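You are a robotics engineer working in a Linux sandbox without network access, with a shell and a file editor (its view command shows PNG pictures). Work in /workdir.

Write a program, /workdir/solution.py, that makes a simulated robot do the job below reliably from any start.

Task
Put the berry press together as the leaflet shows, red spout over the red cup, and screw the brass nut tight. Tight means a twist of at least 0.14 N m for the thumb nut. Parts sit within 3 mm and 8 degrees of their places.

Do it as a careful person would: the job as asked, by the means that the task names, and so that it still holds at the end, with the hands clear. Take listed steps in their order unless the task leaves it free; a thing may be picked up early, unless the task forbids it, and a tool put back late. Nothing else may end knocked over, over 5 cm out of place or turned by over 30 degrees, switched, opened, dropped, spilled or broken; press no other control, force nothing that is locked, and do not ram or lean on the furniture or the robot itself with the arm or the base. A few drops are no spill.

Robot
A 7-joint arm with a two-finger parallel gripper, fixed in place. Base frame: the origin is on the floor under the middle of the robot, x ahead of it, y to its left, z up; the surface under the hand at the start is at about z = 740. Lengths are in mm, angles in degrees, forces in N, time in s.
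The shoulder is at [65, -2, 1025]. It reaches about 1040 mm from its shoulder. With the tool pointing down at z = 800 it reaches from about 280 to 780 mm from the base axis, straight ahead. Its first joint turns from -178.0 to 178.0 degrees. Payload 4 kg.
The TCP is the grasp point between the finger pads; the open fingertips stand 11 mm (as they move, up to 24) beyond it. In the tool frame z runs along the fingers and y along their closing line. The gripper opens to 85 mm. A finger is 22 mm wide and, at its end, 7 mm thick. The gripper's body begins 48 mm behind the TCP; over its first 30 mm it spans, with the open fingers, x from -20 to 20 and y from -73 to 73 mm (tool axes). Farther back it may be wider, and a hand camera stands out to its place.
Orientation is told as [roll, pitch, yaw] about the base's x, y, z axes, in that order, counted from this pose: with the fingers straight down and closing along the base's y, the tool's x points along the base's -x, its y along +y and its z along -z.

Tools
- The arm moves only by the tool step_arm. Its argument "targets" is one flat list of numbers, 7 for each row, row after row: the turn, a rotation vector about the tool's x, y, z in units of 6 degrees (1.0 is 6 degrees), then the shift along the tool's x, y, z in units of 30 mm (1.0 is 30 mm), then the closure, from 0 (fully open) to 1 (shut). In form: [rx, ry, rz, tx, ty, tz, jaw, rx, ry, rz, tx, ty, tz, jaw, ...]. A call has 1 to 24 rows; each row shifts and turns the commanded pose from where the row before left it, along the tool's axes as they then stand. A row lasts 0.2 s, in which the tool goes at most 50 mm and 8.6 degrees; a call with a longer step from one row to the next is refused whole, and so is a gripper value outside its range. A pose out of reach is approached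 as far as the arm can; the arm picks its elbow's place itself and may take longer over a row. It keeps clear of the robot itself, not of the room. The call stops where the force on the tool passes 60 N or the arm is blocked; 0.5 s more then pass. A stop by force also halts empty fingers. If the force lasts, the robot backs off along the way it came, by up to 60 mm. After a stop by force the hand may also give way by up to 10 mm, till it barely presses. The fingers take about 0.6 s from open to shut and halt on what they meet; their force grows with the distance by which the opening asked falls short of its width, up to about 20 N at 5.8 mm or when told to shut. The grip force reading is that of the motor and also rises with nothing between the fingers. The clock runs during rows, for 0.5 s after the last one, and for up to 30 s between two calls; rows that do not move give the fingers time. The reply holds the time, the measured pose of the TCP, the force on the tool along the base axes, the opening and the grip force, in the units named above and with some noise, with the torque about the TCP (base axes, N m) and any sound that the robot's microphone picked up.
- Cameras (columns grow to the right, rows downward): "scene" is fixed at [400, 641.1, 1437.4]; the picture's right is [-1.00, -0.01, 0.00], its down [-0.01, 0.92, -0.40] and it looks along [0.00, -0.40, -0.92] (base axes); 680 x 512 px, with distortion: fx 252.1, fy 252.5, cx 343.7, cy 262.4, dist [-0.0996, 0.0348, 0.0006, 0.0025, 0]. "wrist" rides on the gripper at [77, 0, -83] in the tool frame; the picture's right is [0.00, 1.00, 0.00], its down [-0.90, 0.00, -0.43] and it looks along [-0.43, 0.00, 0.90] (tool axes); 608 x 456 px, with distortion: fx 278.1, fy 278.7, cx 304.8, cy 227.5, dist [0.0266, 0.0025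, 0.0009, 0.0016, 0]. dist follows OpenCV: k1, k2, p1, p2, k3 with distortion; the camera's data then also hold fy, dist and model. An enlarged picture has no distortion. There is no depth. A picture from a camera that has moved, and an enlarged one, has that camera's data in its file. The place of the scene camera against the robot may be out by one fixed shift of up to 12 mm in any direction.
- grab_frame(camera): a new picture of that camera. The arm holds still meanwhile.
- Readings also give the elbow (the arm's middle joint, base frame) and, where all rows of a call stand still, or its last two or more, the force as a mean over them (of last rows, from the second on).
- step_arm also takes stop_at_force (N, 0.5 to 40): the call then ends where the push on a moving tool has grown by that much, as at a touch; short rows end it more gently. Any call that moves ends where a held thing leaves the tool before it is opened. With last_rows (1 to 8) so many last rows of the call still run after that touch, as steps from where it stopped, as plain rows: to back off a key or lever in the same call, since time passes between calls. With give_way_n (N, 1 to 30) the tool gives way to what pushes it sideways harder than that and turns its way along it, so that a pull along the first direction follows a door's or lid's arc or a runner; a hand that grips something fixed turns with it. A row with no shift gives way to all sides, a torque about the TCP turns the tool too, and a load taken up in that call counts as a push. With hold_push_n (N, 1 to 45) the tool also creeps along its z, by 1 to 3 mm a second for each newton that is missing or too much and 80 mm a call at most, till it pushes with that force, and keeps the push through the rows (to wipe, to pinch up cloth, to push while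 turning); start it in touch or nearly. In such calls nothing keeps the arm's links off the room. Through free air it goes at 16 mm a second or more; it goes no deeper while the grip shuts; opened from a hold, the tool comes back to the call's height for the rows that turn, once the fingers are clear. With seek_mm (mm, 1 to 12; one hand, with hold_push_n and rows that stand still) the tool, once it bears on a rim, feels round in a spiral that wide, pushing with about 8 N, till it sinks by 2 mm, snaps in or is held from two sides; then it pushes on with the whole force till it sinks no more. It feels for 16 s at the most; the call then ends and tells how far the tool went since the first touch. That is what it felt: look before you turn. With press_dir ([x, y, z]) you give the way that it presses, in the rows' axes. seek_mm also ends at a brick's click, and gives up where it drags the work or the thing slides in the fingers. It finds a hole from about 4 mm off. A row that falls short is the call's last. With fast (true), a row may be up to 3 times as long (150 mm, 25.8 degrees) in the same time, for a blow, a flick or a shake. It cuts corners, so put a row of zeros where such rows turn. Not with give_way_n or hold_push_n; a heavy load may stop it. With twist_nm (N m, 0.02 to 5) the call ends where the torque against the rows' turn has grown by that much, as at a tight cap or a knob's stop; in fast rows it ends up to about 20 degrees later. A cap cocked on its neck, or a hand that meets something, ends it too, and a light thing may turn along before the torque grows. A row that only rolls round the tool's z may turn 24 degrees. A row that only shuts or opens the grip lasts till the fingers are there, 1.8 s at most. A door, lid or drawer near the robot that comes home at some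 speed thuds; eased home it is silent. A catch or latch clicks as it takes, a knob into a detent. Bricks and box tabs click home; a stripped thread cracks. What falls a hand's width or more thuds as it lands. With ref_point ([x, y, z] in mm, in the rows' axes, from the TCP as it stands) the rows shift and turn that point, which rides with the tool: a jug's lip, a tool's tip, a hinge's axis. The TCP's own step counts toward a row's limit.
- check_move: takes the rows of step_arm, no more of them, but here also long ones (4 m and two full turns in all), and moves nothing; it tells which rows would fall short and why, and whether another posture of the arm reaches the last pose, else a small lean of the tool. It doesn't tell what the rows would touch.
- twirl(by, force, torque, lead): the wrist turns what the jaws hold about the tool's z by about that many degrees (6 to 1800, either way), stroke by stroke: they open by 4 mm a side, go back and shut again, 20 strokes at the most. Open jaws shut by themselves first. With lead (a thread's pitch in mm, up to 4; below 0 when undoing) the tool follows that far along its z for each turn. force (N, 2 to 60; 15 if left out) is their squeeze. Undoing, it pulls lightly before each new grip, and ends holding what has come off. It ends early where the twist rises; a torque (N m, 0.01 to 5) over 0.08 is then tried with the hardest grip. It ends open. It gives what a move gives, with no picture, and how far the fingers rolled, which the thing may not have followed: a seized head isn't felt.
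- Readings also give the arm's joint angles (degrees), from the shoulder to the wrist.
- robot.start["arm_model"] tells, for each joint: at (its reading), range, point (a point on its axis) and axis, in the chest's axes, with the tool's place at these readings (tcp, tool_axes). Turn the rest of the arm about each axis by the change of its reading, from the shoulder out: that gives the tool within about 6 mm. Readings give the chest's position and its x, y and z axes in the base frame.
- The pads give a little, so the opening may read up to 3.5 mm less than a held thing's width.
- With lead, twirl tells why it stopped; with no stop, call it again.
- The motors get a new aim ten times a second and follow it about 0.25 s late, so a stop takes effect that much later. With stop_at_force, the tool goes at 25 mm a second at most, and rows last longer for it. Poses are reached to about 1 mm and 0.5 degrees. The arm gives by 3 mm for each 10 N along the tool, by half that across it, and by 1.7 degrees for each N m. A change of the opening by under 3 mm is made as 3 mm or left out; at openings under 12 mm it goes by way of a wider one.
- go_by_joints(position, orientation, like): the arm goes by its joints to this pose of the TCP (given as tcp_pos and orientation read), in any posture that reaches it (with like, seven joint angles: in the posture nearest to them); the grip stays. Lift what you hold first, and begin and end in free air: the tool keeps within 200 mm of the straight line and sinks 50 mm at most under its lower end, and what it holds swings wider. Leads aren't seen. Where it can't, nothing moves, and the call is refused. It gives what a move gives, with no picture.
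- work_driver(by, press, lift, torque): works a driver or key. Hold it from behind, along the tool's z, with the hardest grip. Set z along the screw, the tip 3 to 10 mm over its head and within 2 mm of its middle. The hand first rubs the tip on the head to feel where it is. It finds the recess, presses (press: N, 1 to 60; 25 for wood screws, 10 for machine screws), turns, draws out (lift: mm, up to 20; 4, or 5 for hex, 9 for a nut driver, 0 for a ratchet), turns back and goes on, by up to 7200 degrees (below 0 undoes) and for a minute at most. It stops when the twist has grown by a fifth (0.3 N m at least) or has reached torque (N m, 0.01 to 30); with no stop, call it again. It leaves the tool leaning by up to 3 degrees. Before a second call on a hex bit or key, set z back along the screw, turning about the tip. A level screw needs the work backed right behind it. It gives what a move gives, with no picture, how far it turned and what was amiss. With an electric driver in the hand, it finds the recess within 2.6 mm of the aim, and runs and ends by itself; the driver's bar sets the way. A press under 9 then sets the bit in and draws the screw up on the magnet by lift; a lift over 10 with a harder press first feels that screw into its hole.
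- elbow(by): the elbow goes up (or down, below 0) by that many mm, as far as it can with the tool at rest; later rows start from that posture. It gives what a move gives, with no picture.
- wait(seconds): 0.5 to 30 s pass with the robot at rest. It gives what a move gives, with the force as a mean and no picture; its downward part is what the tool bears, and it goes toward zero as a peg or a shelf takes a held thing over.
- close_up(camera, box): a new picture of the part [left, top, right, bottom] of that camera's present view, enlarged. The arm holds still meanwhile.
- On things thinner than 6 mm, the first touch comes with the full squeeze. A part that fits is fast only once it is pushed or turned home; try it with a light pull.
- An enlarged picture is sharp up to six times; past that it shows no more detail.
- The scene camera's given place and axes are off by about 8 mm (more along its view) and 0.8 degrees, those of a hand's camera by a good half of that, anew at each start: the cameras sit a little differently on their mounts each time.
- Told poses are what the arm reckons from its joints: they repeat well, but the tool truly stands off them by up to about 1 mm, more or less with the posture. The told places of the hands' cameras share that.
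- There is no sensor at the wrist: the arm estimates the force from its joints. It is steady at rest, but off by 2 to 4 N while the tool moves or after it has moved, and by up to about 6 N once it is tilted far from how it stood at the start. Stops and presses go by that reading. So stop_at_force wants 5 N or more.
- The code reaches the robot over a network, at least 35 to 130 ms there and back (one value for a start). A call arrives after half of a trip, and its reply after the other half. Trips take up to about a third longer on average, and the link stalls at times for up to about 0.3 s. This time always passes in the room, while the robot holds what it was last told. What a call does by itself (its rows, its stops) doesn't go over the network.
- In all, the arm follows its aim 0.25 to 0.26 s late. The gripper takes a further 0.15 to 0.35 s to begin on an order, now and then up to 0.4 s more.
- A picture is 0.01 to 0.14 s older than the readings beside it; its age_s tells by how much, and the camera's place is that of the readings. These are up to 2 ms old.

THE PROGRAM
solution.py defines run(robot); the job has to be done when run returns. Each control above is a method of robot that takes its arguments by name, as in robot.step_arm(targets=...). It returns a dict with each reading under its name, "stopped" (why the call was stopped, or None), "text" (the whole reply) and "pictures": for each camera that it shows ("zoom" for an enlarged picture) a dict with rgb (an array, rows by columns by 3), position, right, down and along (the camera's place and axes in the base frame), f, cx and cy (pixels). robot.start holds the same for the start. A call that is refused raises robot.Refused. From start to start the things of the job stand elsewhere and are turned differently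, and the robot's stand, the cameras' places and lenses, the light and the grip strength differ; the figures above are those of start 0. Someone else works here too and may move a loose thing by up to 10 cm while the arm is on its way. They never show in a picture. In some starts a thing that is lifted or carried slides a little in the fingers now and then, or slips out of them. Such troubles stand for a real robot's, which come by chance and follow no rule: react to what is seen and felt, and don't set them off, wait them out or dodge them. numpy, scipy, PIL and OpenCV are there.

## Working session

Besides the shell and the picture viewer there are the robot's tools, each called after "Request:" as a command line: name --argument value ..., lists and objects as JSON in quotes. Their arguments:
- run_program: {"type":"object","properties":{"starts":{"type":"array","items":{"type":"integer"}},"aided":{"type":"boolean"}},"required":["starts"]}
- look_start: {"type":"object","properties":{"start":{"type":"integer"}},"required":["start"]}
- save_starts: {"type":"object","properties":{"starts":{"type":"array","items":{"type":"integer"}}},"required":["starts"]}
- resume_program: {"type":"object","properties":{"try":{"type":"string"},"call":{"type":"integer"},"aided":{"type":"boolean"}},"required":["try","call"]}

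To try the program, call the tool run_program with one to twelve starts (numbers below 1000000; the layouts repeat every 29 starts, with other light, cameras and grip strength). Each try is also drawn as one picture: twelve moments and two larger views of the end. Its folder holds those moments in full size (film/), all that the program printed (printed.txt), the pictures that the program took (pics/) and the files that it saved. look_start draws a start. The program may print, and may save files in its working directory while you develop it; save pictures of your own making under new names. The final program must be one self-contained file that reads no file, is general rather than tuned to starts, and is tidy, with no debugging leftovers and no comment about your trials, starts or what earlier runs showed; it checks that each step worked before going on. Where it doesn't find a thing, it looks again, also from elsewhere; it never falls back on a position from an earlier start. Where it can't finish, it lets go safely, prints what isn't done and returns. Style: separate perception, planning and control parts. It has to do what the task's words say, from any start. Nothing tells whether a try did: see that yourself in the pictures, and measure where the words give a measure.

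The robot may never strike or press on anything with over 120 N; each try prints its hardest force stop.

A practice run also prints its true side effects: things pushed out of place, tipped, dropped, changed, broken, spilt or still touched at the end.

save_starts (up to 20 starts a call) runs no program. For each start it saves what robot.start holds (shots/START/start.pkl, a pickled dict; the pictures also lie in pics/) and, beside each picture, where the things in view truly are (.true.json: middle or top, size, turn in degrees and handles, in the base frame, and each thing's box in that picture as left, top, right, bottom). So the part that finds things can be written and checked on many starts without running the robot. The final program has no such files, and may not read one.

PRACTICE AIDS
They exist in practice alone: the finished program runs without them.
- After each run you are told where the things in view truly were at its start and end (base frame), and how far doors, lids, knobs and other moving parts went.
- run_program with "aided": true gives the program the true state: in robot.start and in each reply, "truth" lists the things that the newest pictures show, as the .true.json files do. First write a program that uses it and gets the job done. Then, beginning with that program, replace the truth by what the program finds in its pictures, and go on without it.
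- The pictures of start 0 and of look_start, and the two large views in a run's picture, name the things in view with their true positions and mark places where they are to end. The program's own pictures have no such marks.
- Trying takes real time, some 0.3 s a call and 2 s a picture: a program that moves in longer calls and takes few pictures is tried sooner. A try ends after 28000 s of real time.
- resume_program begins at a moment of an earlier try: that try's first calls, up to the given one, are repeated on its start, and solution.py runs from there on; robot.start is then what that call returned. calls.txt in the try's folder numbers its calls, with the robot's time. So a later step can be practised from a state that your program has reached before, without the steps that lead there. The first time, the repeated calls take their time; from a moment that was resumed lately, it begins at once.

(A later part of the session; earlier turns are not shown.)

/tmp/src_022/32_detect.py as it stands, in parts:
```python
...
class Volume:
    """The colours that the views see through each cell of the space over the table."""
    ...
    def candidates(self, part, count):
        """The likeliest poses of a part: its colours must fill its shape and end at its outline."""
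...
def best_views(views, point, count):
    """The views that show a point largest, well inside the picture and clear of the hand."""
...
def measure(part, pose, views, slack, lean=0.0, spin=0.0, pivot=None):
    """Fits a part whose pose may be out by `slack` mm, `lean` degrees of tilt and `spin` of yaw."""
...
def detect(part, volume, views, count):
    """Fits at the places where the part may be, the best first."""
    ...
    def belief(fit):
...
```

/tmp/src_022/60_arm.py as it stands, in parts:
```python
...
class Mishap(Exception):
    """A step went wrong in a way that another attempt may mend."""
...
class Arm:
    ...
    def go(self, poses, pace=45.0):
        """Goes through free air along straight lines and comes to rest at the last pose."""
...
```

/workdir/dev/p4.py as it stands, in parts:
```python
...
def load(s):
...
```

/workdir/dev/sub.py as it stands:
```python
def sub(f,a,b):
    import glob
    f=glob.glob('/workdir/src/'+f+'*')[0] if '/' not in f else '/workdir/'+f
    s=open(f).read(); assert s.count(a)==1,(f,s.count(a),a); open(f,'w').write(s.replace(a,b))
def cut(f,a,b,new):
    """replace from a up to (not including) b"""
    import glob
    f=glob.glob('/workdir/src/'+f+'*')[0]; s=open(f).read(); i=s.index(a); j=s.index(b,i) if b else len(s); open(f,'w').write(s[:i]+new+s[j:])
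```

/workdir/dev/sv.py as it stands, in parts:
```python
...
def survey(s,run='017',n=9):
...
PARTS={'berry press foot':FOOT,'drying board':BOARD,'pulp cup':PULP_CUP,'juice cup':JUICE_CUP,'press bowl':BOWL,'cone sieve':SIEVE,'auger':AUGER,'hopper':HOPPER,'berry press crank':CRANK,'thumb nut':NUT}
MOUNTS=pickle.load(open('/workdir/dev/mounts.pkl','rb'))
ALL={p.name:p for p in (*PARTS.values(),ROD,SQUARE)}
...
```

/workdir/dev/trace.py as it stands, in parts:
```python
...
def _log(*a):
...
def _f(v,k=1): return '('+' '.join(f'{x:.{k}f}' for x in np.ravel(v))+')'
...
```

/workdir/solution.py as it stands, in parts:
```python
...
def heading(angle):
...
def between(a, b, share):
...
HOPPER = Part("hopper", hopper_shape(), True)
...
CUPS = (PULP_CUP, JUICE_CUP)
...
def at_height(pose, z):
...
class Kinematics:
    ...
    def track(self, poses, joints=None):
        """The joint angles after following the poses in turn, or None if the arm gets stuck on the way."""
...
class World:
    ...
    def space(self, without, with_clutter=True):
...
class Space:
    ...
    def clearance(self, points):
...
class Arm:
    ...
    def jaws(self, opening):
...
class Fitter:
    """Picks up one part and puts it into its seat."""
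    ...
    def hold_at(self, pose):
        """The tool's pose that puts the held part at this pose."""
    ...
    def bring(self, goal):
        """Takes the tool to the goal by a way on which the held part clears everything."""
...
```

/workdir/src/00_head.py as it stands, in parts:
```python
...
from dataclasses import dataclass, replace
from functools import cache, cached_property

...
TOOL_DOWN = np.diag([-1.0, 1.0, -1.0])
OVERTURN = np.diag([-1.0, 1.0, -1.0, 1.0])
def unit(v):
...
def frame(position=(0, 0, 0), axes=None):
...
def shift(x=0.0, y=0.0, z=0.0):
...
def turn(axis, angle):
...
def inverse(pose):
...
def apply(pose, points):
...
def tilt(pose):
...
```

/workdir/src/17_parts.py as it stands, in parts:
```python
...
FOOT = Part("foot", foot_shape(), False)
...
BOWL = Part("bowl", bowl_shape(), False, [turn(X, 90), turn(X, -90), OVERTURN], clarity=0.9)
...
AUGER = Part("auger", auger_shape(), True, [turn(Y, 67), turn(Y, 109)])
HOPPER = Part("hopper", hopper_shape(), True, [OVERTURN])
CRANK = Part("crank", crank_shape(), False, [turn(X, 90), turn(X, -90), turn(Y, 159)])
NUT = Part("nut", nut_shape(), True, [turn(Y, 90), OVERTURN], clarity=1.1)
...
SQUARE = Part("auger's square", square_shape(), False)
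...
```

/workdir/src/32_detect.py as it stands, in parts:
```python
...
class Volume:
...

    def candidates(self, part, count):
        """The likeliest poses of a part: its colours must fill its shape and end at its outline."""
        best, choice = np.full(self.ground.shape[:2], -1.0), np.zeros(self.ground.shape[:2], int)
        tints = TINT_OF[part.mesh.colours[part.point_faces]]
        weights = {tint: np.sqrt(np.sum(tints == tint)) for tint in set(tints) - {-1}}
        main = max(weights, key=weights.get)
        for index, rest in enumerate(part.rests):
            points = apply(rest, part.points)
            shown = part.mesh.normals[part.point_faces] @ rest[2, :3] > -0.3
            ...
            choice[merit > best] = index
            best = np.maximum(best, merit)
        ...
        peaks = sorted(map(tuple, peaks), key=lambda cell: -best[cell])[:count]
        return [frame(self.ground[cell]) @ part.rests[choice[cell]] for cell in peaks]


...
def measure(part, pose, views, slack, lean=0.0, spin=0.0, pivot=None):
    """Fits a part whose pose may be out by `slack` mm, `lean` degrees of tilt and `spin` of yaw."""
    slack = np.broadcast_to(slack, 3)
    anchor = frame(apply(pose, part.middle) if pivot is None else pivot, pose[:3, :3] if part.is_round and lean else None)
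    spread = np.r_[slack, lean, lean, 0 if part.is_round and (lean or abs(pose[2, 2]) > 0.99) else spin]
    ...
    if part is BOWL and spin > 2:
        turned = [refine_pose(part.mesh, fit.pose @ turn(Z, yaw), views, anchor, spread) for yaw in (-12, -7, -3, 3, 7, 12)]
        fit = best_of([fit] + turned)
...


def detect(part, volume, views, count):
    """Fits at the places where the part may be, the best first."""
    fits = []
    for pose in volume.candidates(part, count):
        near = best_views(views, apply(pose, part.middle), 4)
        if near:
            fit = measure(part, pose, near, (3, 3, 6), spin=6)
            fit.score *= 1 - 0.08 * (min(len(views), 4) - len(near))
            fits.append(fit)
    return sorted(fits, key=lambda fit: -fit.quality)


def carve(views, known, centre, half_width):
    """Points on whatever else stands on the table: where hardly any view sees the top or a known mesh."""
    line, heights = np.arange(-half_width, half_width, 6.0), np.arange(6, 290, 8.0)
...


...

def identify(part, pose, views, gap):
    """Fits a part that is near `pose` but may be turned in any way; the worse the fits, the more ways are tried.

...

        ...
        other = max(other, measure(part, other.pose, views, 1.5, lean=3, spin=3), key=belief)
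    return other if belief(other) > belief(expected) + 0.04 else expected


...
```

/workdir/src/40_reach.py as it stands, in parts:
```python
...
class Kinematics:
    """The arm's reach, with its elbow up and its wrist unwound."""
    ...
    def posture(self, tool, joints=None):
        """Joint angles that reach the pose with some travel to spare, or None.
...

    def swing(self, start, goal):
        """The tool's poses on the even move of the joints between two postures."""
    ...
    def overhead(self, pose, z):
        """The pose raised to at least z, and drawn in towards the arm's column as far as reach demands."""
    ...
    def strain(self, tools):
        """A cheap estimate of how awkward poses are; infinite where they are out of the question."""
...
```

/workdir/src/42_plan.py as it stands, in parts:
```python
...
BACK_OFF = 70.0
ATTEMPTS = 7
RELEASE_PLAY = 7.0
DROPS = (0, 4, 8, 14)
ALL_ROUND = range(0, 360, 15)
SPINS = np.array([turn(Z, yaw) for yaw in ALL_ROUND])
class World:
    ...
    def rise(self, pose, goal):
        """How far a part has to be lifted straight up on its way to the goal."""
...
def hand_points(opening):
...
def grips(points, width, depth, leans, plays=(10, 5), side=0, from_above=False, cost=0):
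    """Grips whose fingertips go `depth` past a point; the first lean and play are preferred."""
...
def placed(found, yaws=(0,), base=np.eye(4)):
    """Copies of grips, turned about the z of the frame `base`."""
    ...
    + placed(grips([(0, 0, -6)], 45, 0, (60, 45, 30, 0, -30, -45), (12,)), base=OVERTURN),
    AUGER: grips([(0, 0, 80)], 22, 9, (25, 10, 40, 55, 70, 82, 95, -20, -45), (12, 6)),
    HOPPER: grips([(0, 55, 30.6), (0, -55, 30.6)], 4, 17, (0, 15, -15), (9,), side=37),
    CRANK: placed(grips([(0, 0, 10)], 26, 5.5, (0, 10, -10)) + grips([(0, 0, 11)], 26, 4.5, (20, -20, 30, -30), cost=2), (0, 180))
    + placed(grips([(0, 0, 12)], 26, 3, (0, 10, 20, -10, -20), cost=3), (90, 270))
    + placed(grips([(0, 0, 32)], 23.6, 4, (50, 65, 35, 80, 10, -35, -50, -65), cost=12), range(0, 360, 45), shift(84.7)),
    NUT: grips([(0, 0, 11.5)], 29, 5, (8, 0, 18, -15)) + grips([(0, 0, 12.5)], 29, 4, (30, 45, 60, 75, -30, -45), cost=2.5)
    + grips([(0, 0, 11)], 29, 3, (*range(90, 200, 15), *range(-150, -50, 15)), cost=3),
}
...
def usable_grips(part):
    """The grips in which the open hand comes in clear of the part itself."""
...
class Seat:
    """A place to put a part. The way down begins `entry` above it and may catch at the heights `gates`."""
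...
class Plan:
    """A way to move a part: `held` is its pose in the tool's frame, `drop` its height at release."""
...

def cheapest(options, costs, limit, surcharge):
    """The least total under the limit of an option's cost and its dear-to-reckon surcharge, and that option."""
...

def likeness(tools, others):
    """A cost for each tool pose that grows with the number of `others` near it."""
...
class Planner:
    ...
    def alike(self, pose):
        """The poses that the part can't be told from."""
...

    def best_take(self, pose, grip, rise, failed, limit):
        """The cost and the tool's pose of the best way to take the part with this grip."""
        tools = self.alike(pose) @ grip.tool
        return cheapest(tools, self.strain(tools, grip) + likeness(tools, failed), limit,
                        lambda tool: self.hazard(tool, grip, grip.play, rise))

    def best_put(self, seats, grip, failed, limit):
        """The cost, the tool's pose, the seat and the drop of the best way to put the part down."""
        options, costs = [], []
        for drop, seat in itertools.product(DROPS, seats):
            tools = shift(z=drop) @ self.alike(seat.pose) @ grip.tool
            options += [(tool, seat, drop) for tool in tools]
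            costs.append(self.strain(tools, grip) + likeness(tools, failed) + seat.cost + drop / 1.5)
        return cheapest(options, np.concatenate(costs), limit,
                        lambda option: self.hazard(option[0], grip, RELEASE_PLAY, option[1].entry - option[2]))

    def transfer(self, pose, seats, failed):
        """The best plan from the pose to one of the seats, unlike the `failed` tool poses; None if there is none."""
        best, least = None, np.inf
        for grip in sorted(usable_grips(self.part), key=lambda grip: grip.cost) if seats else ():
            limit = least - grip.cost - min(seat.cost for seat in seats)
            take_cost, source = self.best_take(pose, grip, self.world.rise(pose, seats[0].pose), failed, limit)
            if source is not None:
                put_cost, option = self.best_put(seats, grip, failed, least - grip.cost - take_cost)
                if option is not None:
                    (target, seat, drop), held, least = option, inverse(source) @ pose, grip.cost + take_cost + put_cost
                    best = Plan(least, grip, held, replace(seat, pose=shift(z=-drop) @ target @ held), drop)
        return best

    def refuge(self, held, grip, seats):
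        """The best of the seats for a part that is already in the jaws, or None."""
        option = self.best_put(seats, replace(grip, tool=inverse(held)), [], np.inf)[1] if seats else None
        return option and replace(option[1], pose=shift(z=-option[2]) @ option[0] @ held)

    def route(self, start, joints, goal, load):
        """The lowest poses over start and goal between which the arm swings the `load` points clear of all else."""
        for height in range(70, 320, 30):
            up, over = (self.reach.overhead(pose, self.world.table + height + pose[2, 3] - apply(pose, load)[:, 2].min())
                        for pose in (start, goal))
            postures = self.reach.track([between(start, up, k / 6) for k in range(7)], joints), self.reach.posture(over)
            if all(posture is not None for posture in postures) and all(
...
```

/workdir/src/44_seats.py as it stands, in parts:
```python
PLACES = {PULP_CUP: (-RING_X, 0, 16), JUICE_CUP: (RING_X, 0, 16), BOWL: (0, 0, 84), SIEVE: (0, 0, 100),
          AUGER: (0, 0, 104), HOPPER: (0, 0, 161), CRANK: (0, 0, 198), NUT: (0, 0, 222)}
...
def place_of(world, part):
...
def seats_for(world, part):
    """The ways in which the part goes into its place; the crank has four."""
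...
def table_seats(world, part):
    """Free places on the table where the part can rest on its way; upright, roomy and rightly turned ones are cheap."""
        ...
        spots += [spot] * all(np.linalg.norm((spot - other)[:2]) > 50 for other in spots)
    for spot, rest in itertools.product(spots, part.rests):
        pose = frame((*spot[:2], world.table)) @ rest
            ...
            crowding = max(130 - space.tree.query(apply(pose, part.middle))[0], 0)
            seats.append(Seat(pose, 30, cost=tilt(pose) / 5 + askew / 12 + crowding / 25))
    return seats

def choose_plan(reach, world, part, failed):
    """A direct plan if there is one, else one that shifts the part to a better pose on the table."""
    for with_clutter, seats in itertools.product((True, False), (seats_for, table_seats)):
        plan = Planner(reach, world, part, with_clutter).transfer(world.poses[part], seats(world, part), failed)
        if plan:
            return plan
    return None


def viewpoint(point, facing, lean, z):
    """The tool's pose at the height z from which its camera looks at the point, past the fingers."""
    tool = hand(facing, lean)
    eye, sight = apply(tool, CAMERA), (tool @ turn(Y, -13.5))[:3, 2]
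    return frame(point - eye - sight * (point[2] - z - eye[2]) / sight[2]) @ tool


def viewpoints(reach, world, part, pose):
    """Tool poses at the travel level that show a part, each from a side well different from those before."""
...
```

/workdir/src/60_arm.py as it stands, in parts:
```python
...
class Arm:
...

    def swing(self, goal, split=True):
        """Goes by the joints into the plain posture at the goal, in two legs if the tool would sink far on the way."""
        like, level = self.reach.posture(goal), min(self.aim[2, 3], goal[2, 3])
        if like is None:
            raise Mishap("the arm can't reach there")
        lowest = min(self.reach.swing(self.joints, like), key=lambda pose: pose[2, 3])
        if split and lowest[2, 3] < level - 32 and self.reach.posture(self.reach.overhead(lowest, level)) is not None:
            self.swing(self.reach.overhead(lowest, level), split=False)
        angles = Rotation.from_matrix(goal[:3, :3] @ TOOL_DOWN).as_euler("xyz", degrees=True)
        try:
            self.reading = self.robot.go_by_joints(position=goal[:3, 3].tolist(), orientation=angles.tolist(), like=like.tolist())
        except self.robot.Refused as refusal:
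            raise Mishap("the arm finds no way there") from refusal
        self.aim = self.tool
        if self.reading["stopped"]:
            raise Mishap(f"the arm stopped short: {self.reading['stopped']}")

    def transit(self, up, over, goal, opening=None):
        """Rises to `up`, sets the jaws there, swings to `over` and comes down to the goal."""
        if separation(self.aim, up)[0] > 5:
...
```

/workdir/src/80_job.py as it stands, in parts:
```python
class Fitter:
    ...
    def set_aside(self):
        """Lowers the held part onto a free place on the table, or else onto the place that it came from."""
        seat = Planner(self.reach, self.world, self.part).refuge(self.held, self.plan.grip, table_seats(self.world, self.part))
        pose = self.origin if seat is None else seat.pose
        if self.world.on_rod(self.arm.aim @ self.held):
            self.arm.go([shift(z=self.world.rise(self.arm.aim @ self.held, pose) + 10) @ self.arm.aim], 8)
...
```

```bash
cd /workdir; cat > /tmp/ed.py <<'E'
exec(open('/workdir/dev/sub.py').read())
cut('42','    def best_put','    def refuge','''    def best_put(self, seats, grip, failed, limit, suits=lambda seat: True):
        """The cost, the tool's pose, the seat and the drop of the best way to put the part down."""
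        def surcharge(option):
            tool, seat, drop = option
            hazard = self.hazard(tool, grip, RELEASE_PLAY, seat.entry - drop)
            return hazard if hazard < np.inf and suits(seat) else np.inf

        options, costs = [], []
        for drop, seat in itertools.product(DROPS, seats):
            tools = shift(z=drop) @ self.alike(seat.pose) @ grip.tool
            options += [(tool, seat, drop) for tool in tools]
            costs.append(self.strain(tools, grip) + likeness(tools, failed) + seat.cost + drop / 1.5)
        return cheapest(options, np.concatenate(costs), limit, surcharge)

    def transfers(self, pose, seats, failed=(), **options):
        """Better and better plans from the pose to one of the seats, unlike the `failed` tool poses."""
        least = np.inf
        for grip in sorted(usable_grips(self.part), key=lambda grip: grip.cost) if seats else ():
            limit = least - grip.cost - min(seat.cost for seat in seats)
            take_cost, source = self.best_take(pose, grip, self.world.rise(pose, seats[0].pose), failed, limit)
            if source is not None:
                put_cost, option = self.best_put(seats, grip, failed, least - grip.cost - take_cost, **options)
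                if option is not None:
                    (target, seat, drop), held, least = option, inverse(source) @ pose, grip.cost + take_cost + put_cost
                    yield Plan(least, grip, held, replace(seat, pose=shift(z=-drop) @ target @ held), drop)

''')
cut('44','def choose_plan','def viewpoint','''def choose_plan(reach, world, part, failed):
    """A direct plan if there is one, else one that shifts the part to a pose on the table from which it can go on."""
    pose, places, rests = world.poses[part], seats_for(world, part), table_seats(world, part)

    @cache
    def leads_on(planner, seat):
        return any(planner.transfers(seat.pose, places + [rest for rest in rests if tilt(rest.pose) < tilt(seat.pose) - 20]))

    for planner in (Planner(reach, world, part, with_clutter) for with_clutter in (True, False)):
        plans = list(planner.transfers(pose, places, failed)) \\
            or list(planner.transfers(pose, rests, failed, suits=partial(leads_on, planner)))
        if plans:
            return plans[-1]
    return None


''')
sub('00','cache, cached_property','cache, cached_property, partial')
sub('44','itertools.product(spots, part.rests)','itertools.product(spots, part.rests[::2])')
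E
python /tmp/ed.py; cat > /tmp/t.py <<'E'
exec(open('/workdir/dev/sv.py').read())
K=Kinematics(pickle.load(open(f'/workdir/shots/0/start.pkl','rb')))
def table(part):
    kinds={}
    for r in part.rests: kinds.setdefault((round(tilt(r)),round(r[2,1])),r)
    for g in usable_grips(part):
        if g.play<7: continue
        o=[]
        for k,r in kinds.items():
            ts=(r@SPINS if part.is_round else r[None])@g.tool
            low=[min(apply(t,hand_points(w))[:,2].min() for w in (g.width,g.width+14)) for t in ts]
            i=np.argmax(low)
            o.append(f'{k[0]}:{low[i]:4.0f}' if low[i]>1.2 else ' '*(len(str(k[0]))+5))
        print(part.name,g.width,f'lean {-np.degrees(np.arctan2(g.tool[0,2],-g.tool[2,2])):5.0f}',g.tool[:3,3].round(),*o)
table(ALL[sys.argv[1]])
E
python /tmp/t.py nut; python /tmp/t.py sieve
```

```text
nut 29 lean    -8 [-3.  0. 30.] 0:   5                 
nut 29 lean    -0 [ 0.  0. 30.] 0:   7                 
nut 29 lean   -18 [-6.  0. 29.] 0:   3                 
nut 29 lean    15 [ 5. -0. 30.] 0:   4                 
nut 29 lean   -30 [-10.   0.  30.] 0:   4                 
nut 29 lean   -45 [-14.   0.  26.] 0:   2 90:   4         
nut 29 lean   -60 [-17.   0.  22.] 0:   1 90:   6         
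nut 29 lean   -75 [-19.   0.  18.]        90:   8         
nut 29 lean    30 [10. -0. 30.] 0:   4 90:   3         
nut 29 lean    45 [14. -0. 26.] 0:   2 90:   4         
nut 29 lean   -90 [-21.   0.  11.]        90:  12         
nut 29 lean  -105 [-20.   0.   6.]        90:   9         
nut 29 lean  -120 [-18.   0.   1.]        90:   7         
nut 29 lean  -135 [-15.   0.  -4.]        90:   5         
nut 29 lean  -150 [-10.   0.  -7.]        90:   4         
nut 29 lean  -165 [-5.  0. -9.]                180:   2
nut 29 lean  -180 [ -0.   0. -10.]                180:   5
nut 29 lean   165 [ 5. -0. -9.]                180:   2
nut 29 lean   150 [10. -0. -7.]                        
nut 29 lean   135 [15. -0. -4.]        90:   5         
nut 29 lean   120 [18. -0.  1.]        90:   7         
nut 29 lean   105 [20. -0.  6.]        90:   9         
nut 29 lean    90 [21. -0. 11.]        90:  12         
nut 29 lean    75 [20. -0. 16.]        90:   9         
nut 29 lean    60 [18. -0. 21.]        90:   7         
sieve 6 lean   -40 [-7. 39. 74.] 0:  48 61:  57 90:  45         
sieve 6 lean   -40 [ -7. -39.  74.] 0:  48 61:  56 90:  45         
sieve 6 lean   -30 [-7. 39. 76.] 0:  50 61:  58 90:  37         
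sieve 6 lean   -30 [ -7. -39.  76.] 0:  50 61:  57 90:  36         
sieve 5 lean   -20 [-5. 40. 78.] 0:  51 61:  59 90:  23         
sieve 5 lean   -20 [ -5. -40.  78.] 0:  51 61:  59 90:  23         
sieve 4 lean    -5 [-2. 40. 79.] 0:  54 61:  60 90:  18         
sieve 4 lean    -5 [ -2. -40.  79.] 0:  54 61:  60 90:  18         
sieve 5 lean    15 [ 4. 40. 79.] 0:  52 61:  59 90:  32         
sieve 5 lean    15 [  4. -40.  79.] 0:  52 61:  60 90:  33         
sieve 6 lean    30 [ 7. 39. 76.] 0:  50 61:  57 90:  44         
sieve 6 lean    30 [  7. -39.  76.] 0:  50 61:  57 90:  46         
sieve 7 lean    45 [ 7. 38. 72.] 0:  47 61:  53 90:  44         
sieve 7 lean    45 [  7. -38.  72.] 0:  47 61:  54 90:  44         
sieve 45 lean   120 [19.  0. -5.]                90:  36 180:  52
sieve 45 lean   135 [ 16.   0. -10.]                90:  34 180:  54
sieve 45 lean   150 [ 11.   0. -13.]                90:  11 180:  57
sieve 45 lean  -180 [  0.   0. -16.]                        180:  62
sieve 45 lean  -150 [-11.  -0. -13.]                90:  32 180:  57
sieve 45 lean  -135 [-16.  -0. -10.]                90:  34 180:  54
```

```bash
cd /workdir; cat > /tmp/ed.py <<'E'
exec(open('/workdir/dev/sub.py').read())
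sub('42','''    + grips([(0, 0, 11)], 29, 3, (*range(90, 200, 15), *range(-150, -50, 15)), cost=3),''','''    + grips([(0, 0, 11)], 29, 3, (90, 110, 130, 180, -60, -75), cost=3) + grips([(0, 0, 9.5)], 29, 1.5, (-150, -142, 142), cost=4),''')
E
python /tmp/ed.py;export OMP_NUM_THREADS=1; (timeout 560 python dev/p4.py 0 8 bowl crank auger hopper > /tmp/p1.txt 2>&1 &) ; timeout 560 python dev/p4.py 0 8 juice nut sieve; cat /tmp/p1.txt;  python /tmp/t.py crank | grep 23.6 | head -70
```

```text
juice cup 87 3s 11:P 0:P 5:P 9:87>P 1:P 9:87>P 3:P 12:P
juice cup 180 2s 8:87>P 3:87>P 6:87>P 5:87>P 4:87>P 3:87>P 5:87>P 8:87>P
sieve 61 2s 6:P 3:NONE(gap14,r550) 0:P 4:P 1:P 9:P 12:P 8:P
sieve 90 3s 6:P 0:90>P 3:90>P 4:P 12:90>90>90>90>90>90> 12:90>90>90>90>90>90> 9:90>90>90>90>90>90> 9:P
sieve 180 7s 9:90>90>90>90>90>90> 8:90>90>P 1:90>P 11:90>90>90>90>90>90> 0:90>P 0:90>P 2:90>90>90>90>90>90> 11:90>90>90>90>90>90>
nut 90 1s 11:P 3:NONE(gap12,r727) 9:P 1:90>P 0:90>P 5:P 11:P 8:P
nut 180 4s 5:90>P 12:90>P 8:90>P 5:90>P 9:90>P 5:90>P 4:90>P 3:90>P
bowl 90 3s 11:0>P 0:90>P 11:0>P 12:NONE(gap6,r667) 12:NONE(gap14,r816) 12:NONE(gap14,r886) 1:90>P 9:0>P
crank 23.6 lean   -50 [69.  0. 45.] 0:  22                         
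crank 23.6 lean   -40 [ 74. -11.  45.] 0:  22                         
crank 23.6 lean    -0 [ 85. -15.  45.] 0:  22         90:   3         
crank 23.6 lean    40 [ 96. -11.  45.] 0:  22                         
crank 23.6 lean    50 [100.  -0.  45.] 0:  22                         
crank 23.6 lean    40 [96. 11. 45.] 0:  22                         
crank 23.6 lean     0 [85. 15. 45.] 0:  22 90:   3                 
crank 23.6 lean   -40 [74. 11. 45.] 0:  22                         
crank 23.6 lean   -65 [66.  0. 41.] 0:  17                         
crank 23.6 lean   -57 [ 72. -13.  41.] 0:  17                         
crank 23.6 lean    -0 [ 85. -18.  41.] 0:  17         90:   5         
crank 23.6 lean    57 [ 98. -13.  41.] 0:  17                         
crank 23.6 lean    65 [103.  -0.  41.] 0:  17                         
crank 23.6 lean    57 [98. 13. 41.] 0:  17                         
crank 23.6 lean     0 [85. 18. 41.] 0:  17 90:   5                 
crank 23.6 lean   -57 [72. 13. 41.] 0:  17                         
crank 23.6 lean   -35 [73.  0. 49.] 0:  23                         
crank 23.6 lean   -26 [77. -8. 49.] 0:  23                         
crank 23.6 lean    -0 [ 85. -12.  49.] 0:  23                         
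crank 23.6 lean    26 [93. -8. 49.] 0:  23                         
crank 23.6 lean    35 [96. -0. 49.] 0:  23                         
crank 23.6 lean    26 [93.  8. 49.] 0:  23                         
crank 23.6 lean     0 [85. 12. 49.] 0:  23                         
crank 23.6 lean   -26 [77.  8. 49.] 0:  23                         
crank 23.6 lean   -76 [ 71. -14.  35.]                                
crank 23.6 lean    -0 [ 85. -20.  35.]                90:   7         
crank 23.6 lean    76 [ 99. -14.  35.]                                
crank 23.6 lean    80 [105.  -0.  35.]                                
crank 23.6 lean    76 [99. 14. 35.]                                
crank 23.6 lean     0 [85. 20. 35.]        90:   7                 
crank 23.6 lean   -76 [71. 14. 35.]                                
crank 23.6 lean   -10 [81.  0. 52.] 0:  26                         
crank 23.6 lean    -7 [82. -2. 52.] 0:  26                         
crank 23.6 lean    -0 [85. -3. 52.] 0:  26                         
crank 23.6 lean     7 [87. -2. 52.] 0:  26                         
crank 23.6 lean    10 [88. -0. 52.] 0:  26                         
crank 23.6 lean     7 [87.  2. 52.] 0:  26                         
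crank 23.6 lean     0 [85.  3. 52.] 0:  26                         
crank 23.6 lean    -7 [82.  2. 52.] 0:  26                         
crank 23.6 lean    35 [96. -0. 49.] 0:  23                         
crank 23.6 lean    26 [93.  8. 49.] 0:  23                         
crank 23.6 lean     0 [85. 12. 49.] 0:  23 90:   2                 
crank 23.6 lean   -26 [77.  8. 49.] 0:  23                         
crank 23.6 lean   -35 [73.  0. 49.] 0:  23                         
crank 23.6 lean   -26 [77. -8. 49.] 0:  23                         
crank 23.6 lean    -0 [ 85. -12.  49.] 0:  23         90:   2         
crank 23.6 lean    26 [93. -8. 49.] 0:  23                         
crank 23.6 lean    50 [100.  -0.  45.] 0:  21                         
crank 23.6 lean    40 [96. 11. 45.] 0:  21                         
crank 23.6 lean     0 [85. 15. 45.] 0:  21 90:   3                 
crank 23.6 lean   -40 [74. 11. 45.] 0:  21                         
crank 23.6 lean   -50 [69.  0. 45.] 0:  21                         
crank 23.6 lean   -40 [ 74. -11.  45.] 0:  21                         
crank 23.6 lean    -0 [ 85. -15.  45.] 0:  21         90:   3         
crank 23.6 lean    40 [ 96. -11.  45.] 0:  21                         
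crank 23.6 lean    65 [103.  -0.  41.]                                
crank 23.6 lean    57 [98. 13. 41.]                                
crank 23.6 lean     0 [85. 18. 41.]        90:   5                 
crank 23.6 lean   -57 [72. 13. 41.]                                
crank 23.6 lean   -65 [66.  0. 41.]                                
crank 23.6 lean   -57 [ 72. -13.  41.]                                
crank 23.6 lean    -0 [ 85. -18.  41.]                90:   5         
crank 23.6 lean    57 [ 98. -13.  41.]                                
```

```bash
cd /workdir; pkill -f p4.py; cat > /tmp/ed.py <<'E'
exec(open('/workdir/dev/sub.py').read())
cut('42','    def best_take','    def route','''    def best_take(self, pose, grip, rise, failed, limit):
        """The cost and the tool's pose of the best way to take the part with this grip."""
        tools = self.alike(pose) @ grip.tool
        cost, index = cheapest(self.strain(tools, grip) + likeness(tools, failed), limit,
                               lambda index: self.hazard(tools[index], grip, grip.play, rise))
        return cost, None if index is None else tools[index]

    def releases(self, seats):
        """All the poses in which the part may be let go over the seats, their costs, and the seat and drop of each."""
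        found = [(shift(z=drop) @ pose, seat.cost + drop / 1.5, (seat, drop))
                 for drop, seat in itertools.product(DROPS, seats) for pose in self.alike(seat.pose)]
        poses, costs, targets = zip(*found)
        return np.array(poses), np.array(costs), targets

    def best_put(self, releases, grip, held, failed=(), limit=np.inf, suits=lambda seat: True):
        """The best plan under the cost `limit` for putting down a part that is `held` like this, or None."""
        def surcharge(index):
            seat, drop = targets[index]
            hazard = self.hazard(tools[index], grip, RELEASE_PLAY, seat.entry - drop)
            return hazard if hazard < np.inf and suits(seat) else np.inf

        poses, costs, targets = releases
        tools = poses @ inverse(held)
        cost, index = cheapest(self.strain(tools, grip) + likeness(tools, failed) + costs, limit, surcharge)
        if index is None:
            return None
        seat, drop = targets[index]
        return Plan(cost, grip, held, replace(seat, pose=shift(z=-drop) @ poses[index]), drop)

    def transfers(self, pose, seats, failed=(), **options):
        """Better and better plans from the pose to one of the seats, unlike the `failed` tool poses."""
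        if not seats:
            return
        least, releases, rise = np.inf, self.releases(seats), self.world.rise(pose, seats[0].pose)
        for grip in sorted(usable_grips(self.part), key=lambda grip: grip.cost):
            cost, tool = self.best_take(pose, grip, rise, failed, least - grip.cost - releases[1].min())
            if tool is not None:
                plan = self.best_put(releases, grip, inverse(tool) @ pose, failed, least - grip.cost - cost, **options)
                if plan:
                    least = grip.cost + cost + plan.cost
                    yield plan

''')
cut('42','def cheapest','def likeness','''def cheapest(costs, limit, surcharge):
    """The least total under the limit of a cost and its dear-to-reckon surcharge, and its index or None."""
    best = None
    for index in np.argsort(costs):
        if costs[index] >= limit:
            break
        total = costs[index] + surcharge(index)
        if total < limit:
            best, limit = index, total
    return limit, best


''')
cut('44','def choose_plan','def viewpoint','''def choose_plan(reach, world, part, failed):
    """A direct plan if there is one, else one that shifts the part to a pose on the table from which it can go on."""
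    pose, places, rests = world.poses[part], seats_for(world, part), table_seats(world, part)

    def more_upright(than):
        return [rest for rest in rests if tilt(rest.pose) < tilt(than) - 20]

    @cache
    def leads_on(planner, seat):
        return any(planner.transfers(seat.pose, places + more_upright(seat.pose)))

    for planner in (Planner(reach, world, part, with_clutter) for with_clutter in (True, False)):
        for seats in (places, more_upright(pose), rests):
            plans = list(planner.transfers(pose, seats, failed, suits=lambda seat: seat.gates or leads_on(planner, seat)))
            if plans:
                return plans[-1]
    return None


''')
sub('00','cache, cached_property, partial','cache, cached_property')
sub('80','''        seat = Planner(self.reach, self.world, self.part).refuge(self.held, self.plan.grip, table_seats(self.world, self.part))
        pose = self.origin if seat is None else seat.pose
''','''        planner, seats = Planner(self.reach, self.world, self.part), table_seats(self.world, self.part)
        plan = seats and planner.best_put(planner.releases(seats), self.plan.grip, self.held)
        pose = plan.seat.pose if plan else self.origin
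''')
E
python /tmp/ed.py;export OMP_NUM_THREADS=1; (timeout 560 python dev/p4.py 0 8 bowl crank auger > /tmp/p1.txt 2>&1 &) ; timeout 560 python dev/p4.py 0 8 sieve crank auger hopper; cat /tmp/p1.txt
```

```text
sieve 61 2s 11:P 0:P 8:P 6:P 11:P 12:NONE(gap14,r682) 1:P 9:P
sieve 90 3s 0:61>P 9:61>P 9:61>P 12:61>P 1:P 5:61>P 0:61>P 12:61>P
sieve 180 4s 9:90>61>P 2:90>61>P 8:90>61>P 8:90>61>P 11:90>61>P 9:90>61>P 0:90>P 12:90>61>P
auger 67 1s 11:P 5:P 8:P 4:P 6:P 7:P 1:P 9:P
auger 109 1s 12:NONE(gap14,r362) 5:P 8:NONE(gap10,r540) 7:P 11:NONE(gap11,r669) 2:P 7:P 11:NONE(gap14,r599)
hopper 180 0s 8:NONE(gap14,r729) 4:NONE(gap6,r715) 12:NONE(gap14,r598) 11:NONE(gap14,r655) 2:NONE(gap14,r580) 12:NONE(gap10,r650) 11:NONE(gap6,r621) 7:NONE(gap14,r600)
crank 90 1s 8:P 9:P 3:P 3:0>P 7:P 11:P 11:P 2:NONE(gap14,r398)
crank 159 0s 3:NONE(gap14,r556) 5:NONE(gap14,r555) 7:NONE(gap14,r492) 7:NONE(gap5,r492) 11:NONE(gap14,r468) 6:NONE(gap14,r397) 9:NONE(gap14,r559) 1:NONE(gap14,r519)
bowl 90 3s 11:0>P 0:90>P 11:0>P 12:NONE(gap6,r667) 12:NONE(gap14,r816) 12:NONE(gap14,r886) 1:90>P 9:0>P
```

```bash
cd /workdir; pkill -f p4.py; cat > /tmp/ed.py <<'E'
exec(open('/workdir/dev/sub.py').read())
sub('42','DROPS = (0, 4, 8, 14)','DROPS = (0, 4, 8, 14, 24, 36)')
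sub('42','''                 for drop, seat in itertools.product(DROPS, seats) for pose in self.alike(seat.pose)]''','''                 for drop, seat in itertools.product(DROPS, seats) if drop <= max(seat.gates, default=seat.entry)
                 for pose in self.alike(seat.pose)]''')
sub('44','Seat(pose, 30, cost','Seat(pose, 40, cost')
sub('42','(25, 10, 40, 55, 70, 82, 95, -20, -45)','(25, 10, 40, 55, 70, 82, 95, 110, 130, -20, -45, -70, -90, -110)')
sub('42','(9,), side=37),','(9,), side=37)\n    + placed(grips([(0, 0, 0)], 76, 3, (0, 8, -8), (4,)), base=OVERTURN),')
sub('42','''    + placed(grips([(0, 0, 32)]''','''    + placed(grips([(0, 0, -3)], 26, 3, (0, 20, -20), cost=12), (0, 180), OVERTURN)
    + placed(grips([(0, 0, 32)]''')
sub('17','True, [OVERTURN])','True, [turn(Y, 82), OVERTURN])')
E
python /tmp/ed.py;export OMP_NUM_THREADS=1; python /tmp/t.py bowl | grep 180: | head -20;python /tmp/t.py hopper;  (timeout 400 python dev/p4.py 0 8 crank > /tmp/p1.txt 2>&1 &) ; timeout 400 python dev/p4.py 0 8 auger hopper; cat /tmp/p1.txt
```

```text
bowl 7 lean   135 [ 12.  42. -14.]        90:  24         180:  55
bowl 7 lean   136 [ 22.  38. -14.]                        180:  55
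bowl 7 lean   145 [ 38.  22. -14.]                        180:  55
bowl 7 lean   153 [ 43.  11. -14.]                90:   6 180:  55
bowl 7 lean  -145 [ 22. -38. -14.]                90:  53 180:  55
bowl 7 lean   139 [-11.  43. -14.]        90:  54         180:  55
bowl 7 lean   135 [ 12. -42. -14.]                90:  24 180:  55
bowl 7 lean   165 [-38. -22. -14.]                90:  41 180:  55
bowl 7 lean  -145 [-38.  22. -14.]                        180:  55
bowl 7 lean  -139 [-32.  31. -14.]                        180:  55
bowl 7 lean  -136 [-22.  38. -14.]                        180:  55
bowl 7 lean  -135 [-12.  42. -14.]        90:  24         180:  55
bowl 7 lean  -136 [ -1.  44. -14.]        90:  39         180:  55
bowl 7 lean  -139 [ 11.  43. -14.]        90:  53         180:  55
bowl 7 lean  -153 [ 31.  32. -14.]        90:  48         180:  55
bowl 7 lean  -165 [ 38.  22. -14.]        90:  41         180:  55
bowl 7 lean   153 [ 43. -11. -14.]        90:   6         180:  55
bowl 7 lean   145 [ 38. -22. -14.]                        180:  55
bowl 7 lean   145 [ 11.  43. -17.]        90:  24         180:  57
bowl 7 lean   146 [ 21.  38. -17.]                        180:  57
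hopper 4 lean     0 [ 0. 59. 37.] 0:   7 82:  85         
hopper 4 lean   -19 [-2. 59. 36.] 0:   6 82:  85         
hopper 4 lean    19 [ 2. 59. 36.] 0:   6 82:  86         
hopper 4 lean    -0 [ -0. -59.  37.] 0:   7 82:  85         
hopper 4 lean   -19 [ -2. -59.  36.] 0:   6 82:  85         
hopper 4 lean    19 [  2. -59.  36.] 0:   7 82:  85         
auger 67 1s 11:P 0:P 8:P 9:P 8:P 0:P 12:P 6:P
auger 109 1s 5:P 2:67>P 4:P 6:P 0:NONE(gap8,r535) 3:P 11:P 3:P
hopper 82 0s 8:NONE(gap14,r619) 11:P 5:P 1:P 7:P 1:NONE(gap14,r659) 1:NONE(gap5,r727) 8:NONE(gap14,r566)
hopper 180 5s 11:82>P 8:82>P 7:82>P 6:82>P 2:82>P 7:82>P 5:82>P 5:82>P
crank 90 0s 11:P 0:NONE(gap14,r446) 11:P 12:NONE(gap14,r488) 1:P 11:P 7:NONE(gap10,r568) 8:P
```

```bash
cd /workdir; pkill -f p4.py; cat > /tmp/t2.py <<'E'
import sys; sys.argv=['',0,0]
exec(open('/workdir/dev/p4.py').read())
import cProfile,pstats,signal
def boom(*a): raise KeyboardInterrupt
for part in (BOWL,CRANK):
    K,w=load(0)
    for p in PLACES:
        w.vacated.append(apply(w.poses[p],p.middle))
        if p is part: break
        w.poses[p]=place_of(w,p)
    w.poses[SQUARE]=w.poses[AUGER]
    w.poses[part]=frame((*w.vacated[0][:2],740))@part.rests[-3]
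    signal.signal(signal.SIGALRM,boom); signal.alarm(60); pr=cProfile.Profile(); pr.enable()
    try: pl=choose_plan(K,w,part,[]); print(pl and (pl.cost,pl.drop,tilt(pl.seat.pose)))
    except KeyboardInterrupt: pass
    pr.disable(); signal.alarm(0); pstats.Stats(pr).sort_stats('cumtime').print_stats(16)
E
OMP_NUM_THREADS=1 python /tmp/t2.py | grep -v '^$' | cut -c1-130
```

```text
(np.float64(22.774079086698652), 0, 89.99999999999999)
         5291191 function calls (5290097 primitive calls) in 7.866 seconds
   Ordered by: cumulative time
   List reduced from 244 to 16 due to restriction <16>
   ncalls  tottime  percall  cumtime  percall filename:lineno(function)
        1    0.000    0.000    7.866    7.866 <string>:47(choose_plan)
     12/5    0.003    0.000    7.559    1.512 <string>:252(transfers)
 1411/966    0.003    0.000    6.311    0.007 <string>:165(cheapest)
      453    0.004    0.000    6.250    0.014 <string>:191(hazard)
      304    0.008    0.000    6.242    0.021 <string>:198(weigh_hazard)
     1197    0.005    0.000    5.554    0.005 <string>:222(best_take)
      392    0.000    0.000    5.083    0.013 <string>:226(<lambda>)
     2452    0.580    0.000    3.925    0.002 <string>:43(posture)
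     3479    2.416    0.001    2.477    0.001 <string>:55(distance)
  214/196    0.003    0.000    2.263    0.012 <string>:237(best_put)
    61/55    0.000    0.000    2.232    0.041 <string>:239(surcharge)
      144    0.001    0.000    1.966    0.014 <string>:87(overhead)
      278    0.001    0.000    1.964    0.007 <string>:91(<genexpr>)
      144    0.000    0.000    1.964    0.014 {built-in method builtins.next}
     2470    0.004    0.000    1.893    0.001 <string>:59(clearance)
    16348    0.698    0.000    1.379    0.000 <string>:33(forward)
         54527714 function calls (54509780 primitive calls) in 60.000 seconds
   Ordered by: cumulative time
   List reduced from 239 to 16 due to restriction <16>
   ncalls  tottime  percall  cumtime  percall filename:lineno(function)
        1    0.000    0.000   60.000   60.000 <string>:47(choose_plan)
     65/3    0.022    0.000   59.839   19.946 <string>:252(transfers)
12529/480    0.025    0.000   59.199    0.123 <string>:165(cheapest)
   547/30    0.044    0.000   58.901    1.963 <string>:237(best_put)
     1973    0.010    0.000   58.881    0.030 <string>:239(surcharge)
     2671    0.033    0.000   57.040    0.021 <string>:191(hazard)
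     2653    0.105    0.000   56.972    0.021 <string>:198(weigh_hazard)
    35557    5.901    0.000   40.175    0.001 <string>:43(posture)
     2174    0.028    0.000   19.449    0.009 <string>:66(track)
     1543    0.006    0.000   17.496    0.011 <string>:60(<lambda>)
       62    0.000    0.000   17.490    0.282 <string>:54(leads_on)
      122    0.002    0.000   16.805    0.138 {built-in method builtins.any}
    11982    0.046    0.000   16.400    0.001 <string>:222(best_take)
      698    0.001    0.000   15.666    0.022 <string>:226(<lambda>)
   169375    7.307    0.000   14.452    0.000 <string>:33(forward)
     2207    0.018    0.000   14.377    0.007 <string>:87(overhead)
```

```bash
cd /workdir; cat > /tmp/ed.py <<'E'
exec(open('/workdir/dev/sub.py').read())
sub('42','''            hazard = self.hazard(tools[index], grip, RELEASE_PLAY, seat.entry - drop)
            return hazard if hazard < np.inf and suits(seat) else np.inf
''','''            return self.hazard(tools[index], grip, RELEASE_PLAY, seat.entry - drop) if suits(seat) else np.inf
''')
sub('42','''    + placed(grips([(0, 0, 32)]''','''    + placed(grips([(0, 0, 0)], 5, 4, (0, 25, -25), cost=12), (0, 180), shift(40, 0, 2.5) @ turn(X, 90))
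    + placed(grips([(0, 0, 0)], 5, 4, (0, 25, -25), cost=12), (0, 180), shift(40, 0, 2.5) @ turn(X, -90))
    + placed(grips([(0, 0, 32)]''')
sub('42','(50, 65, 35, 80, 10, -35, -50, -65), cost=12), range(0, 360, 45)','(50, 65, 35, 80, 10, -35, -50, -65), (10,), cost=12), range(0, 360, 90)')
# perception
sub('32','''    def candidates(self, part, count):
        """The likeliest poses of a part: its colours must fill its shape and end at its outline."""''','''    def candidates(self, part, rests, count):
        """The likeliest poses of a part in one of the rests: its colours must fill its shape and end at its outline."""''')
sub('32','for index, rest in enumerate(part.rests):','for index, rest in enumerate(rests):')
sub('32','@ part.rests[choice[cell]]','@ rests[choice[cell]]')
cut('32','def detect','def carve','''def detect(part, volume, views, count):
    """Fits at the places where the part may stand or lie, the best first."""
    fits = []
    for slope, rests in itertools.groupby(part.rests, key=lambda rest: round(tilt(rest))):
        for pose in volume.candidates(part, list(rests), 2 if slope else count):
            near = best_views(views, apply(pose, part.middle), 4)
            if near:
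                fit = measure(part, pose, near, (3, 3, 6), spin=6)
                fit.score *= 1 - 0.08 * (min(len(views), 4) - len(near)) - slope / 1800
                fits.append(fit)
    return sorted(fits, key=lambda fit: -fit.quality)


''')
sub('32','''    slack = np.broadcast_to(slack, 3)
''','''    slack, lean = np.broadcast_to(slack, 3), 0 if part is FOOT else lean
''')
sub('32','for yaw in (-12, -7, -3, 3, 7, 12)]','for yaw in (-27, -19, -12, -7, -3, 3, 7, 12, 19, 27)]')
sub('32','''    return other if belief(other) > belief(expected) + 0.04 else expected
''','''    fit = other if belief(other) > belief(expected) + 0.04 else expected
    return checked_for_hub(fit, views) if part is NUT and tilt(fit.pose) < 50 else fit
''')
sub('32','def identify','''def checked_for_hub(fit, views):
    """The nut's faces differ only by the hub, brass on brass; so it is overturned if that fits nearly as well."""
    overturned = measure(NUT, fit.pose @ shift(z=24) @ OVERTURN, views, 1.5, lean=3)
    return overturned if overturned.quality > fit.quality - 0.055 else fit


def identify''')
cut('60','    def swing','    def transit','''    def swing(self, goal, split=True):
        """Goes by the joints into the plain posture at the goal, in two legs if the tool would sink far on the way."""
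        like, level = self.reach.posture(goal), min(self.aim[2, 3], goal[2, 3])
        if like is None:
            raise Mishap("the arm can't reach there")
        lowest = min(self.reach.swing(self.joints, like), key=lambda pose: pose[2, 3])
        if split and lowest[2, 3] < level - 32 and self.reach.posture(self.reach.overhead(lowest, level)) is not None:
            self.swing(self.reach.overhead(lowest, level), split=False)
        angles = Rotation.from_matrix(goal[:3, :3] @ TOOL_DOWN).as_euler("xyz", degrees=True)
        try:
            self.reading = self.robot.go_by_joints(position=goal[:3, 3].tolist(), orientation=angles.tolist(), like=like.tolist())
        except self.robot.Refused:
            self.go([self.reach.overhead(pose, level) for pose in self.reach.swing(self.joints, like)[3:-1:3]] + [goal])
            return
        self.aim = self.tool
        if self.reading["stopped"]:
            raise Mishap(f"the arm stopped short: {self.reading['stopped']}")

''')
sub('42','ATTEMPTS = 7','ATTEMPTS = 10')
E
python /tmp/ed.py; cat dev/c4.py; export OMP_NUM_THREADS=1; timeout 400 python dev/p4.py 0 6 crank bowl
```

```text
exec(open('/workdir/dev/sv.py').read())
for s in map(int,sys.argv[1:]):
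    vs,mount,T=survey(s); mount[:]=MOUNTS[s]; t=time.time()
    c=np.array(T['berry press foot']['centre']); c[2]=740; c[:2]-=unit(c[:2])*80
    V=Volume(vs,c,520); t1=time.time()-t; o=[]
    for n,p in PARTS.items():
        C=V.candidates(p,5)
        F=[measure(p,P,best_views(vs,apply(P,p.middle),4),(3,3,6 if p in(NUT,AUGER) else 1),0,6) for P in C]
        d=np.array([np.linalg.norm(apply(f.pose,p.middle)[:2]-T[n]['centre'][:2]) for f in F]); k=int(np.argmin(d))
        bad=max([f for f,e in zip(F,d) if e>12],key=lambda f:f.score*f.colour,default=Fit(0,0,0))
        o.append(f"{p.name[:5]}#{k}:{d[k]:.0f}({F[k].score*100:.0f},{F[k].colour*100:.0f}|{bad.score*100:.0f},{bad.colour*100:.0f})")
    print(s,round(time.time()-t),*o)
bowl 90 3s 11:0>P 0:90>P 11:0>P 12:NONE(gap6,r667) 12:NONE(gap14,r816) 12:NONE(gap14,r886)
bowl 180 31s 1:90>P 9:90>0>P 0:90>P 9:90>P 9:90>0>P 4:90>0>P
crank 90 3s 3:0>P 3:0>P 0:90>0>P 8:P 11:P 4:P
crank 159 12s 0:90>P 6:159>90>P 5:159>90>P 9:159>90>P 9:159>159>90>P 5:159>90>P
```

```bash
cd /workdir; cat > dev/c6.py <<'E'
exec(open('/workdir/dev/sv.py').read())
for s in map(int,sys.argv[1:]):
    vs,mount,T=survey(s); mount[:]=MOUNTS[s]; t=time.time()
    c=np.array(T['berry press foot']['centre']); c[2]=740; c[:2]-=unit(c[:2])*80
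    V=Volume(vs,c,520); o=[]
    for n,p in PARTS.items():
        F=detect(p,V,vs,6)
        d=np.array([np.linalg.norm(apply(f.pose,p.middle)[:2]-T[n]['centre'][:2]) for f in F])
        good=[f for f,e in zip(F,d) if e<25]; bad=[f for f,e in zip(F,d) if e>=25]
        g=lambda l:f'{l[0].quality*100:.0f}'+(f'@{tilt(l[0].pose):.0f}' if tilt(l[0].pose)>5 else '') if l else '-'
        o.append(f"{p.name[:4]} {g(good)}|{g(bad)}"+('!!' if d[0]>=25 else ''))
    print(s,round(time.time()-t),*o,flush=True)
E
export OMP_NUM_THREADS=1; (python dev/c6.py 0 1 2 3 4 5 > /tmp/p1.txt 2>&1 &); timeout 570 python dev/c6.py 6 7 8 9 11 12; cat /tmp/p1.txt
```

```text
6 62 foot 73|17 dryi 77|31 pulp 85|58 juic 79|47 bowl 73|29@90 siev 86|27 auge 60@67|46 hopp 75|34 cran 79|33@90 nut 65|33
7 55 foot 79|26 dryi 92|39 pulp 94|56@180 juic 84|40@87 bowl 79|33 siev 84|31 auge 75|46 hopp 84|23@82 cran 83|32 nut 82|35
8 53 foot 82|25 dryi 85|36 pulp 91|60 juic 83|43@87 bowl 77|29 siev 97|29@90 auge 71@109|52 hopp 78|23 cran 82|38 nut 78|30
9 54 foot 81|29 dryi 57|47 pulp 88|60 juic 84|43@87 bowl 77|30@90 siev 88|32 auge 74|62 hopp 84|31@82 cran 83|57@90 nut 83|44
11 52 foot 85|22 dryi 87|62 pulp 90|58 juic 76|47@87 bowl 73|25 siev 96|29@180 auge 78|42 hopp 78|31 cran 79|37@90 nut 78|44
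12 52 foot 79|20 dryi 85|40 pulp 86|51 juic 81|44 bowl 74|25 siev 86|33 auge 67|46 hopp 81|26 cran 81|31 nut 75|35
0 58 foot 86|30 dryi 69|40 pulp 85|59 juic 85|51 bowl 77|26 siev 87|30@90 auge 79|55 hopp 80|32 cran 83|40 nut 82|39
1 54 foot 81|25 dryi 80|31 pulp 95|60@180 juic 79|42@180 bowl 77|30@180 siev 93|29@90 auge 77|59 hopp 79|22 cran 83|40@90 nut 81|41
2 53 foot 81|20 dryi 89|38 pulp 90|59@180 juic 82|45@87 bowl 78|29@90 siev 97|29 auge 79|50 hopp 81|34@82 cran 77|38 nut 79|38
3 55 foot 77|30 dryi 83|41 pulp 89|54@87 juic 70|42@87 bowl 75|29 siev 89|38@90 auge 68|47 hopp 76|33 cran 82|27 nut 65@90|39
4 55 foot 81|33 dryi 82|44 pulp 92|49 juic 77|47@87 bowl 74|32@90 siev 90|31@90 auge 72|44 hopp 76|18@82 cran 81|35@90 nut 55|18
5 51 foot 84|23 dryi 83|37 pulp 90|56 juic 84|47 bowl 80|22 siev 101|29 auge 81|61 hopp 78|28@82 cran 85|37@90 nut 82|50
```

```bash
cd /workdir; cat > dev/sab.py <<'E'

# ---- development harness: drops each part once on purpose to exercise the recovery ----
_rng=np.random.default_rng(SEED)
_dropped=set(); _carry=Fitter.carry
def _sab_carry(self,seat):
    arm=self.arm
    if self.part in _dropped or self.part.name.split()[0] not in SAB: return _carry(self,seat)
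    if 'seeded' not in _S:
        global _rng; _rng=np.random.default_rng(SEED+int(abs(arm.robot.start['tcp_pos'][0])*10)); _S['seeded']=1
    _dropped.add(self.part); mode=_rng.choice(MODES)
    if mode=='tilt':
        for k in range(30):
            want=_rng.uniform(60,150); centre=frame(apply(arm.aim@self.held,self.part.middle))
            goal=shift(z=45)@centre@turn(heading(_rng.uniform(0,360)),want*(1-k/60))@inverse(centre)@arm.aim
            sp=self.world.space(self.part); pts=np.vstack([hand_points(85),apply(self.held,self.part.points)])
            if self.reach.strain(goal)<6 and self.reach.track([between(shift(z=45)@arm.aim,goal,j/8) for j in range(9)],arm.joints) is not None and all(sp.clearance(apply(between(shift(z=45)@arm.aim,goal,j/8),pts))>8 for j in range(9)):
                arm.go([shift(z=45)@arm.aim,goal]); break
    else:
        goal=shift(z=seat.entry+10)@self.hold_at(seat.pose)
        if mode=='mid':
            goal=between(arm.aim,goal,_rng.uniform(.4,.9)); goal=at_height(goal,max(goal[2,3],(shift(z=seat.entry+10)@self.hold_at(seat.pose))[2,3]))
        else: goal=frame(_rng.normal(size=3)*(6,6,0)+(0,0,15))@goal
        self.bring(goal)
    _log('SABOTAGE',self.part.name,mode,f'tilt {tilt(arm.aim@self.held):.0f}',_f((arm.aim@self.held)[:3,3],0))
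    arm.jaws(min(self.plan.grip.width+24,85)); arm.robot.wait(seconds=1.0)
    raise Mishap('sabotage')
Fitter.carry=_sab_carry
tighten=lambda scout:None
_fit=Fitter.fit
def _sab_fit(self):
    if self.part in _S.setdefault('gave up',set()): return
    try: _fit(self); _log('FITTED',self.part.name)
    except Impasse as e:
        _log('GAVE UP',e); print('gave up',e); _S['gave up'].add(self.part)
        if self.part not in CUPS and self.part is not HOPPER: raise
Fitter.fit=_sab_fit
E
cat > dev/sabuild.sh <<'E'
#!/bin/bash
# sabuild.sh seed "modes" "parts"
cd /workdir; (cat src/*.py dev/trace.py; echo "SEED=$1; MODES='$2'.split(); SAB='$3'.split()"; cat dev/sab.py) > solution.py; python -c "exec(open('solution.py').read())"; rm -f log.txt
E
chmod +x dev/sabuild.sh; dev/sabuild.sh 1 "tilt" "pulp juice bowl sieve auger hopper crank nut"
```

```text
(no output)
```

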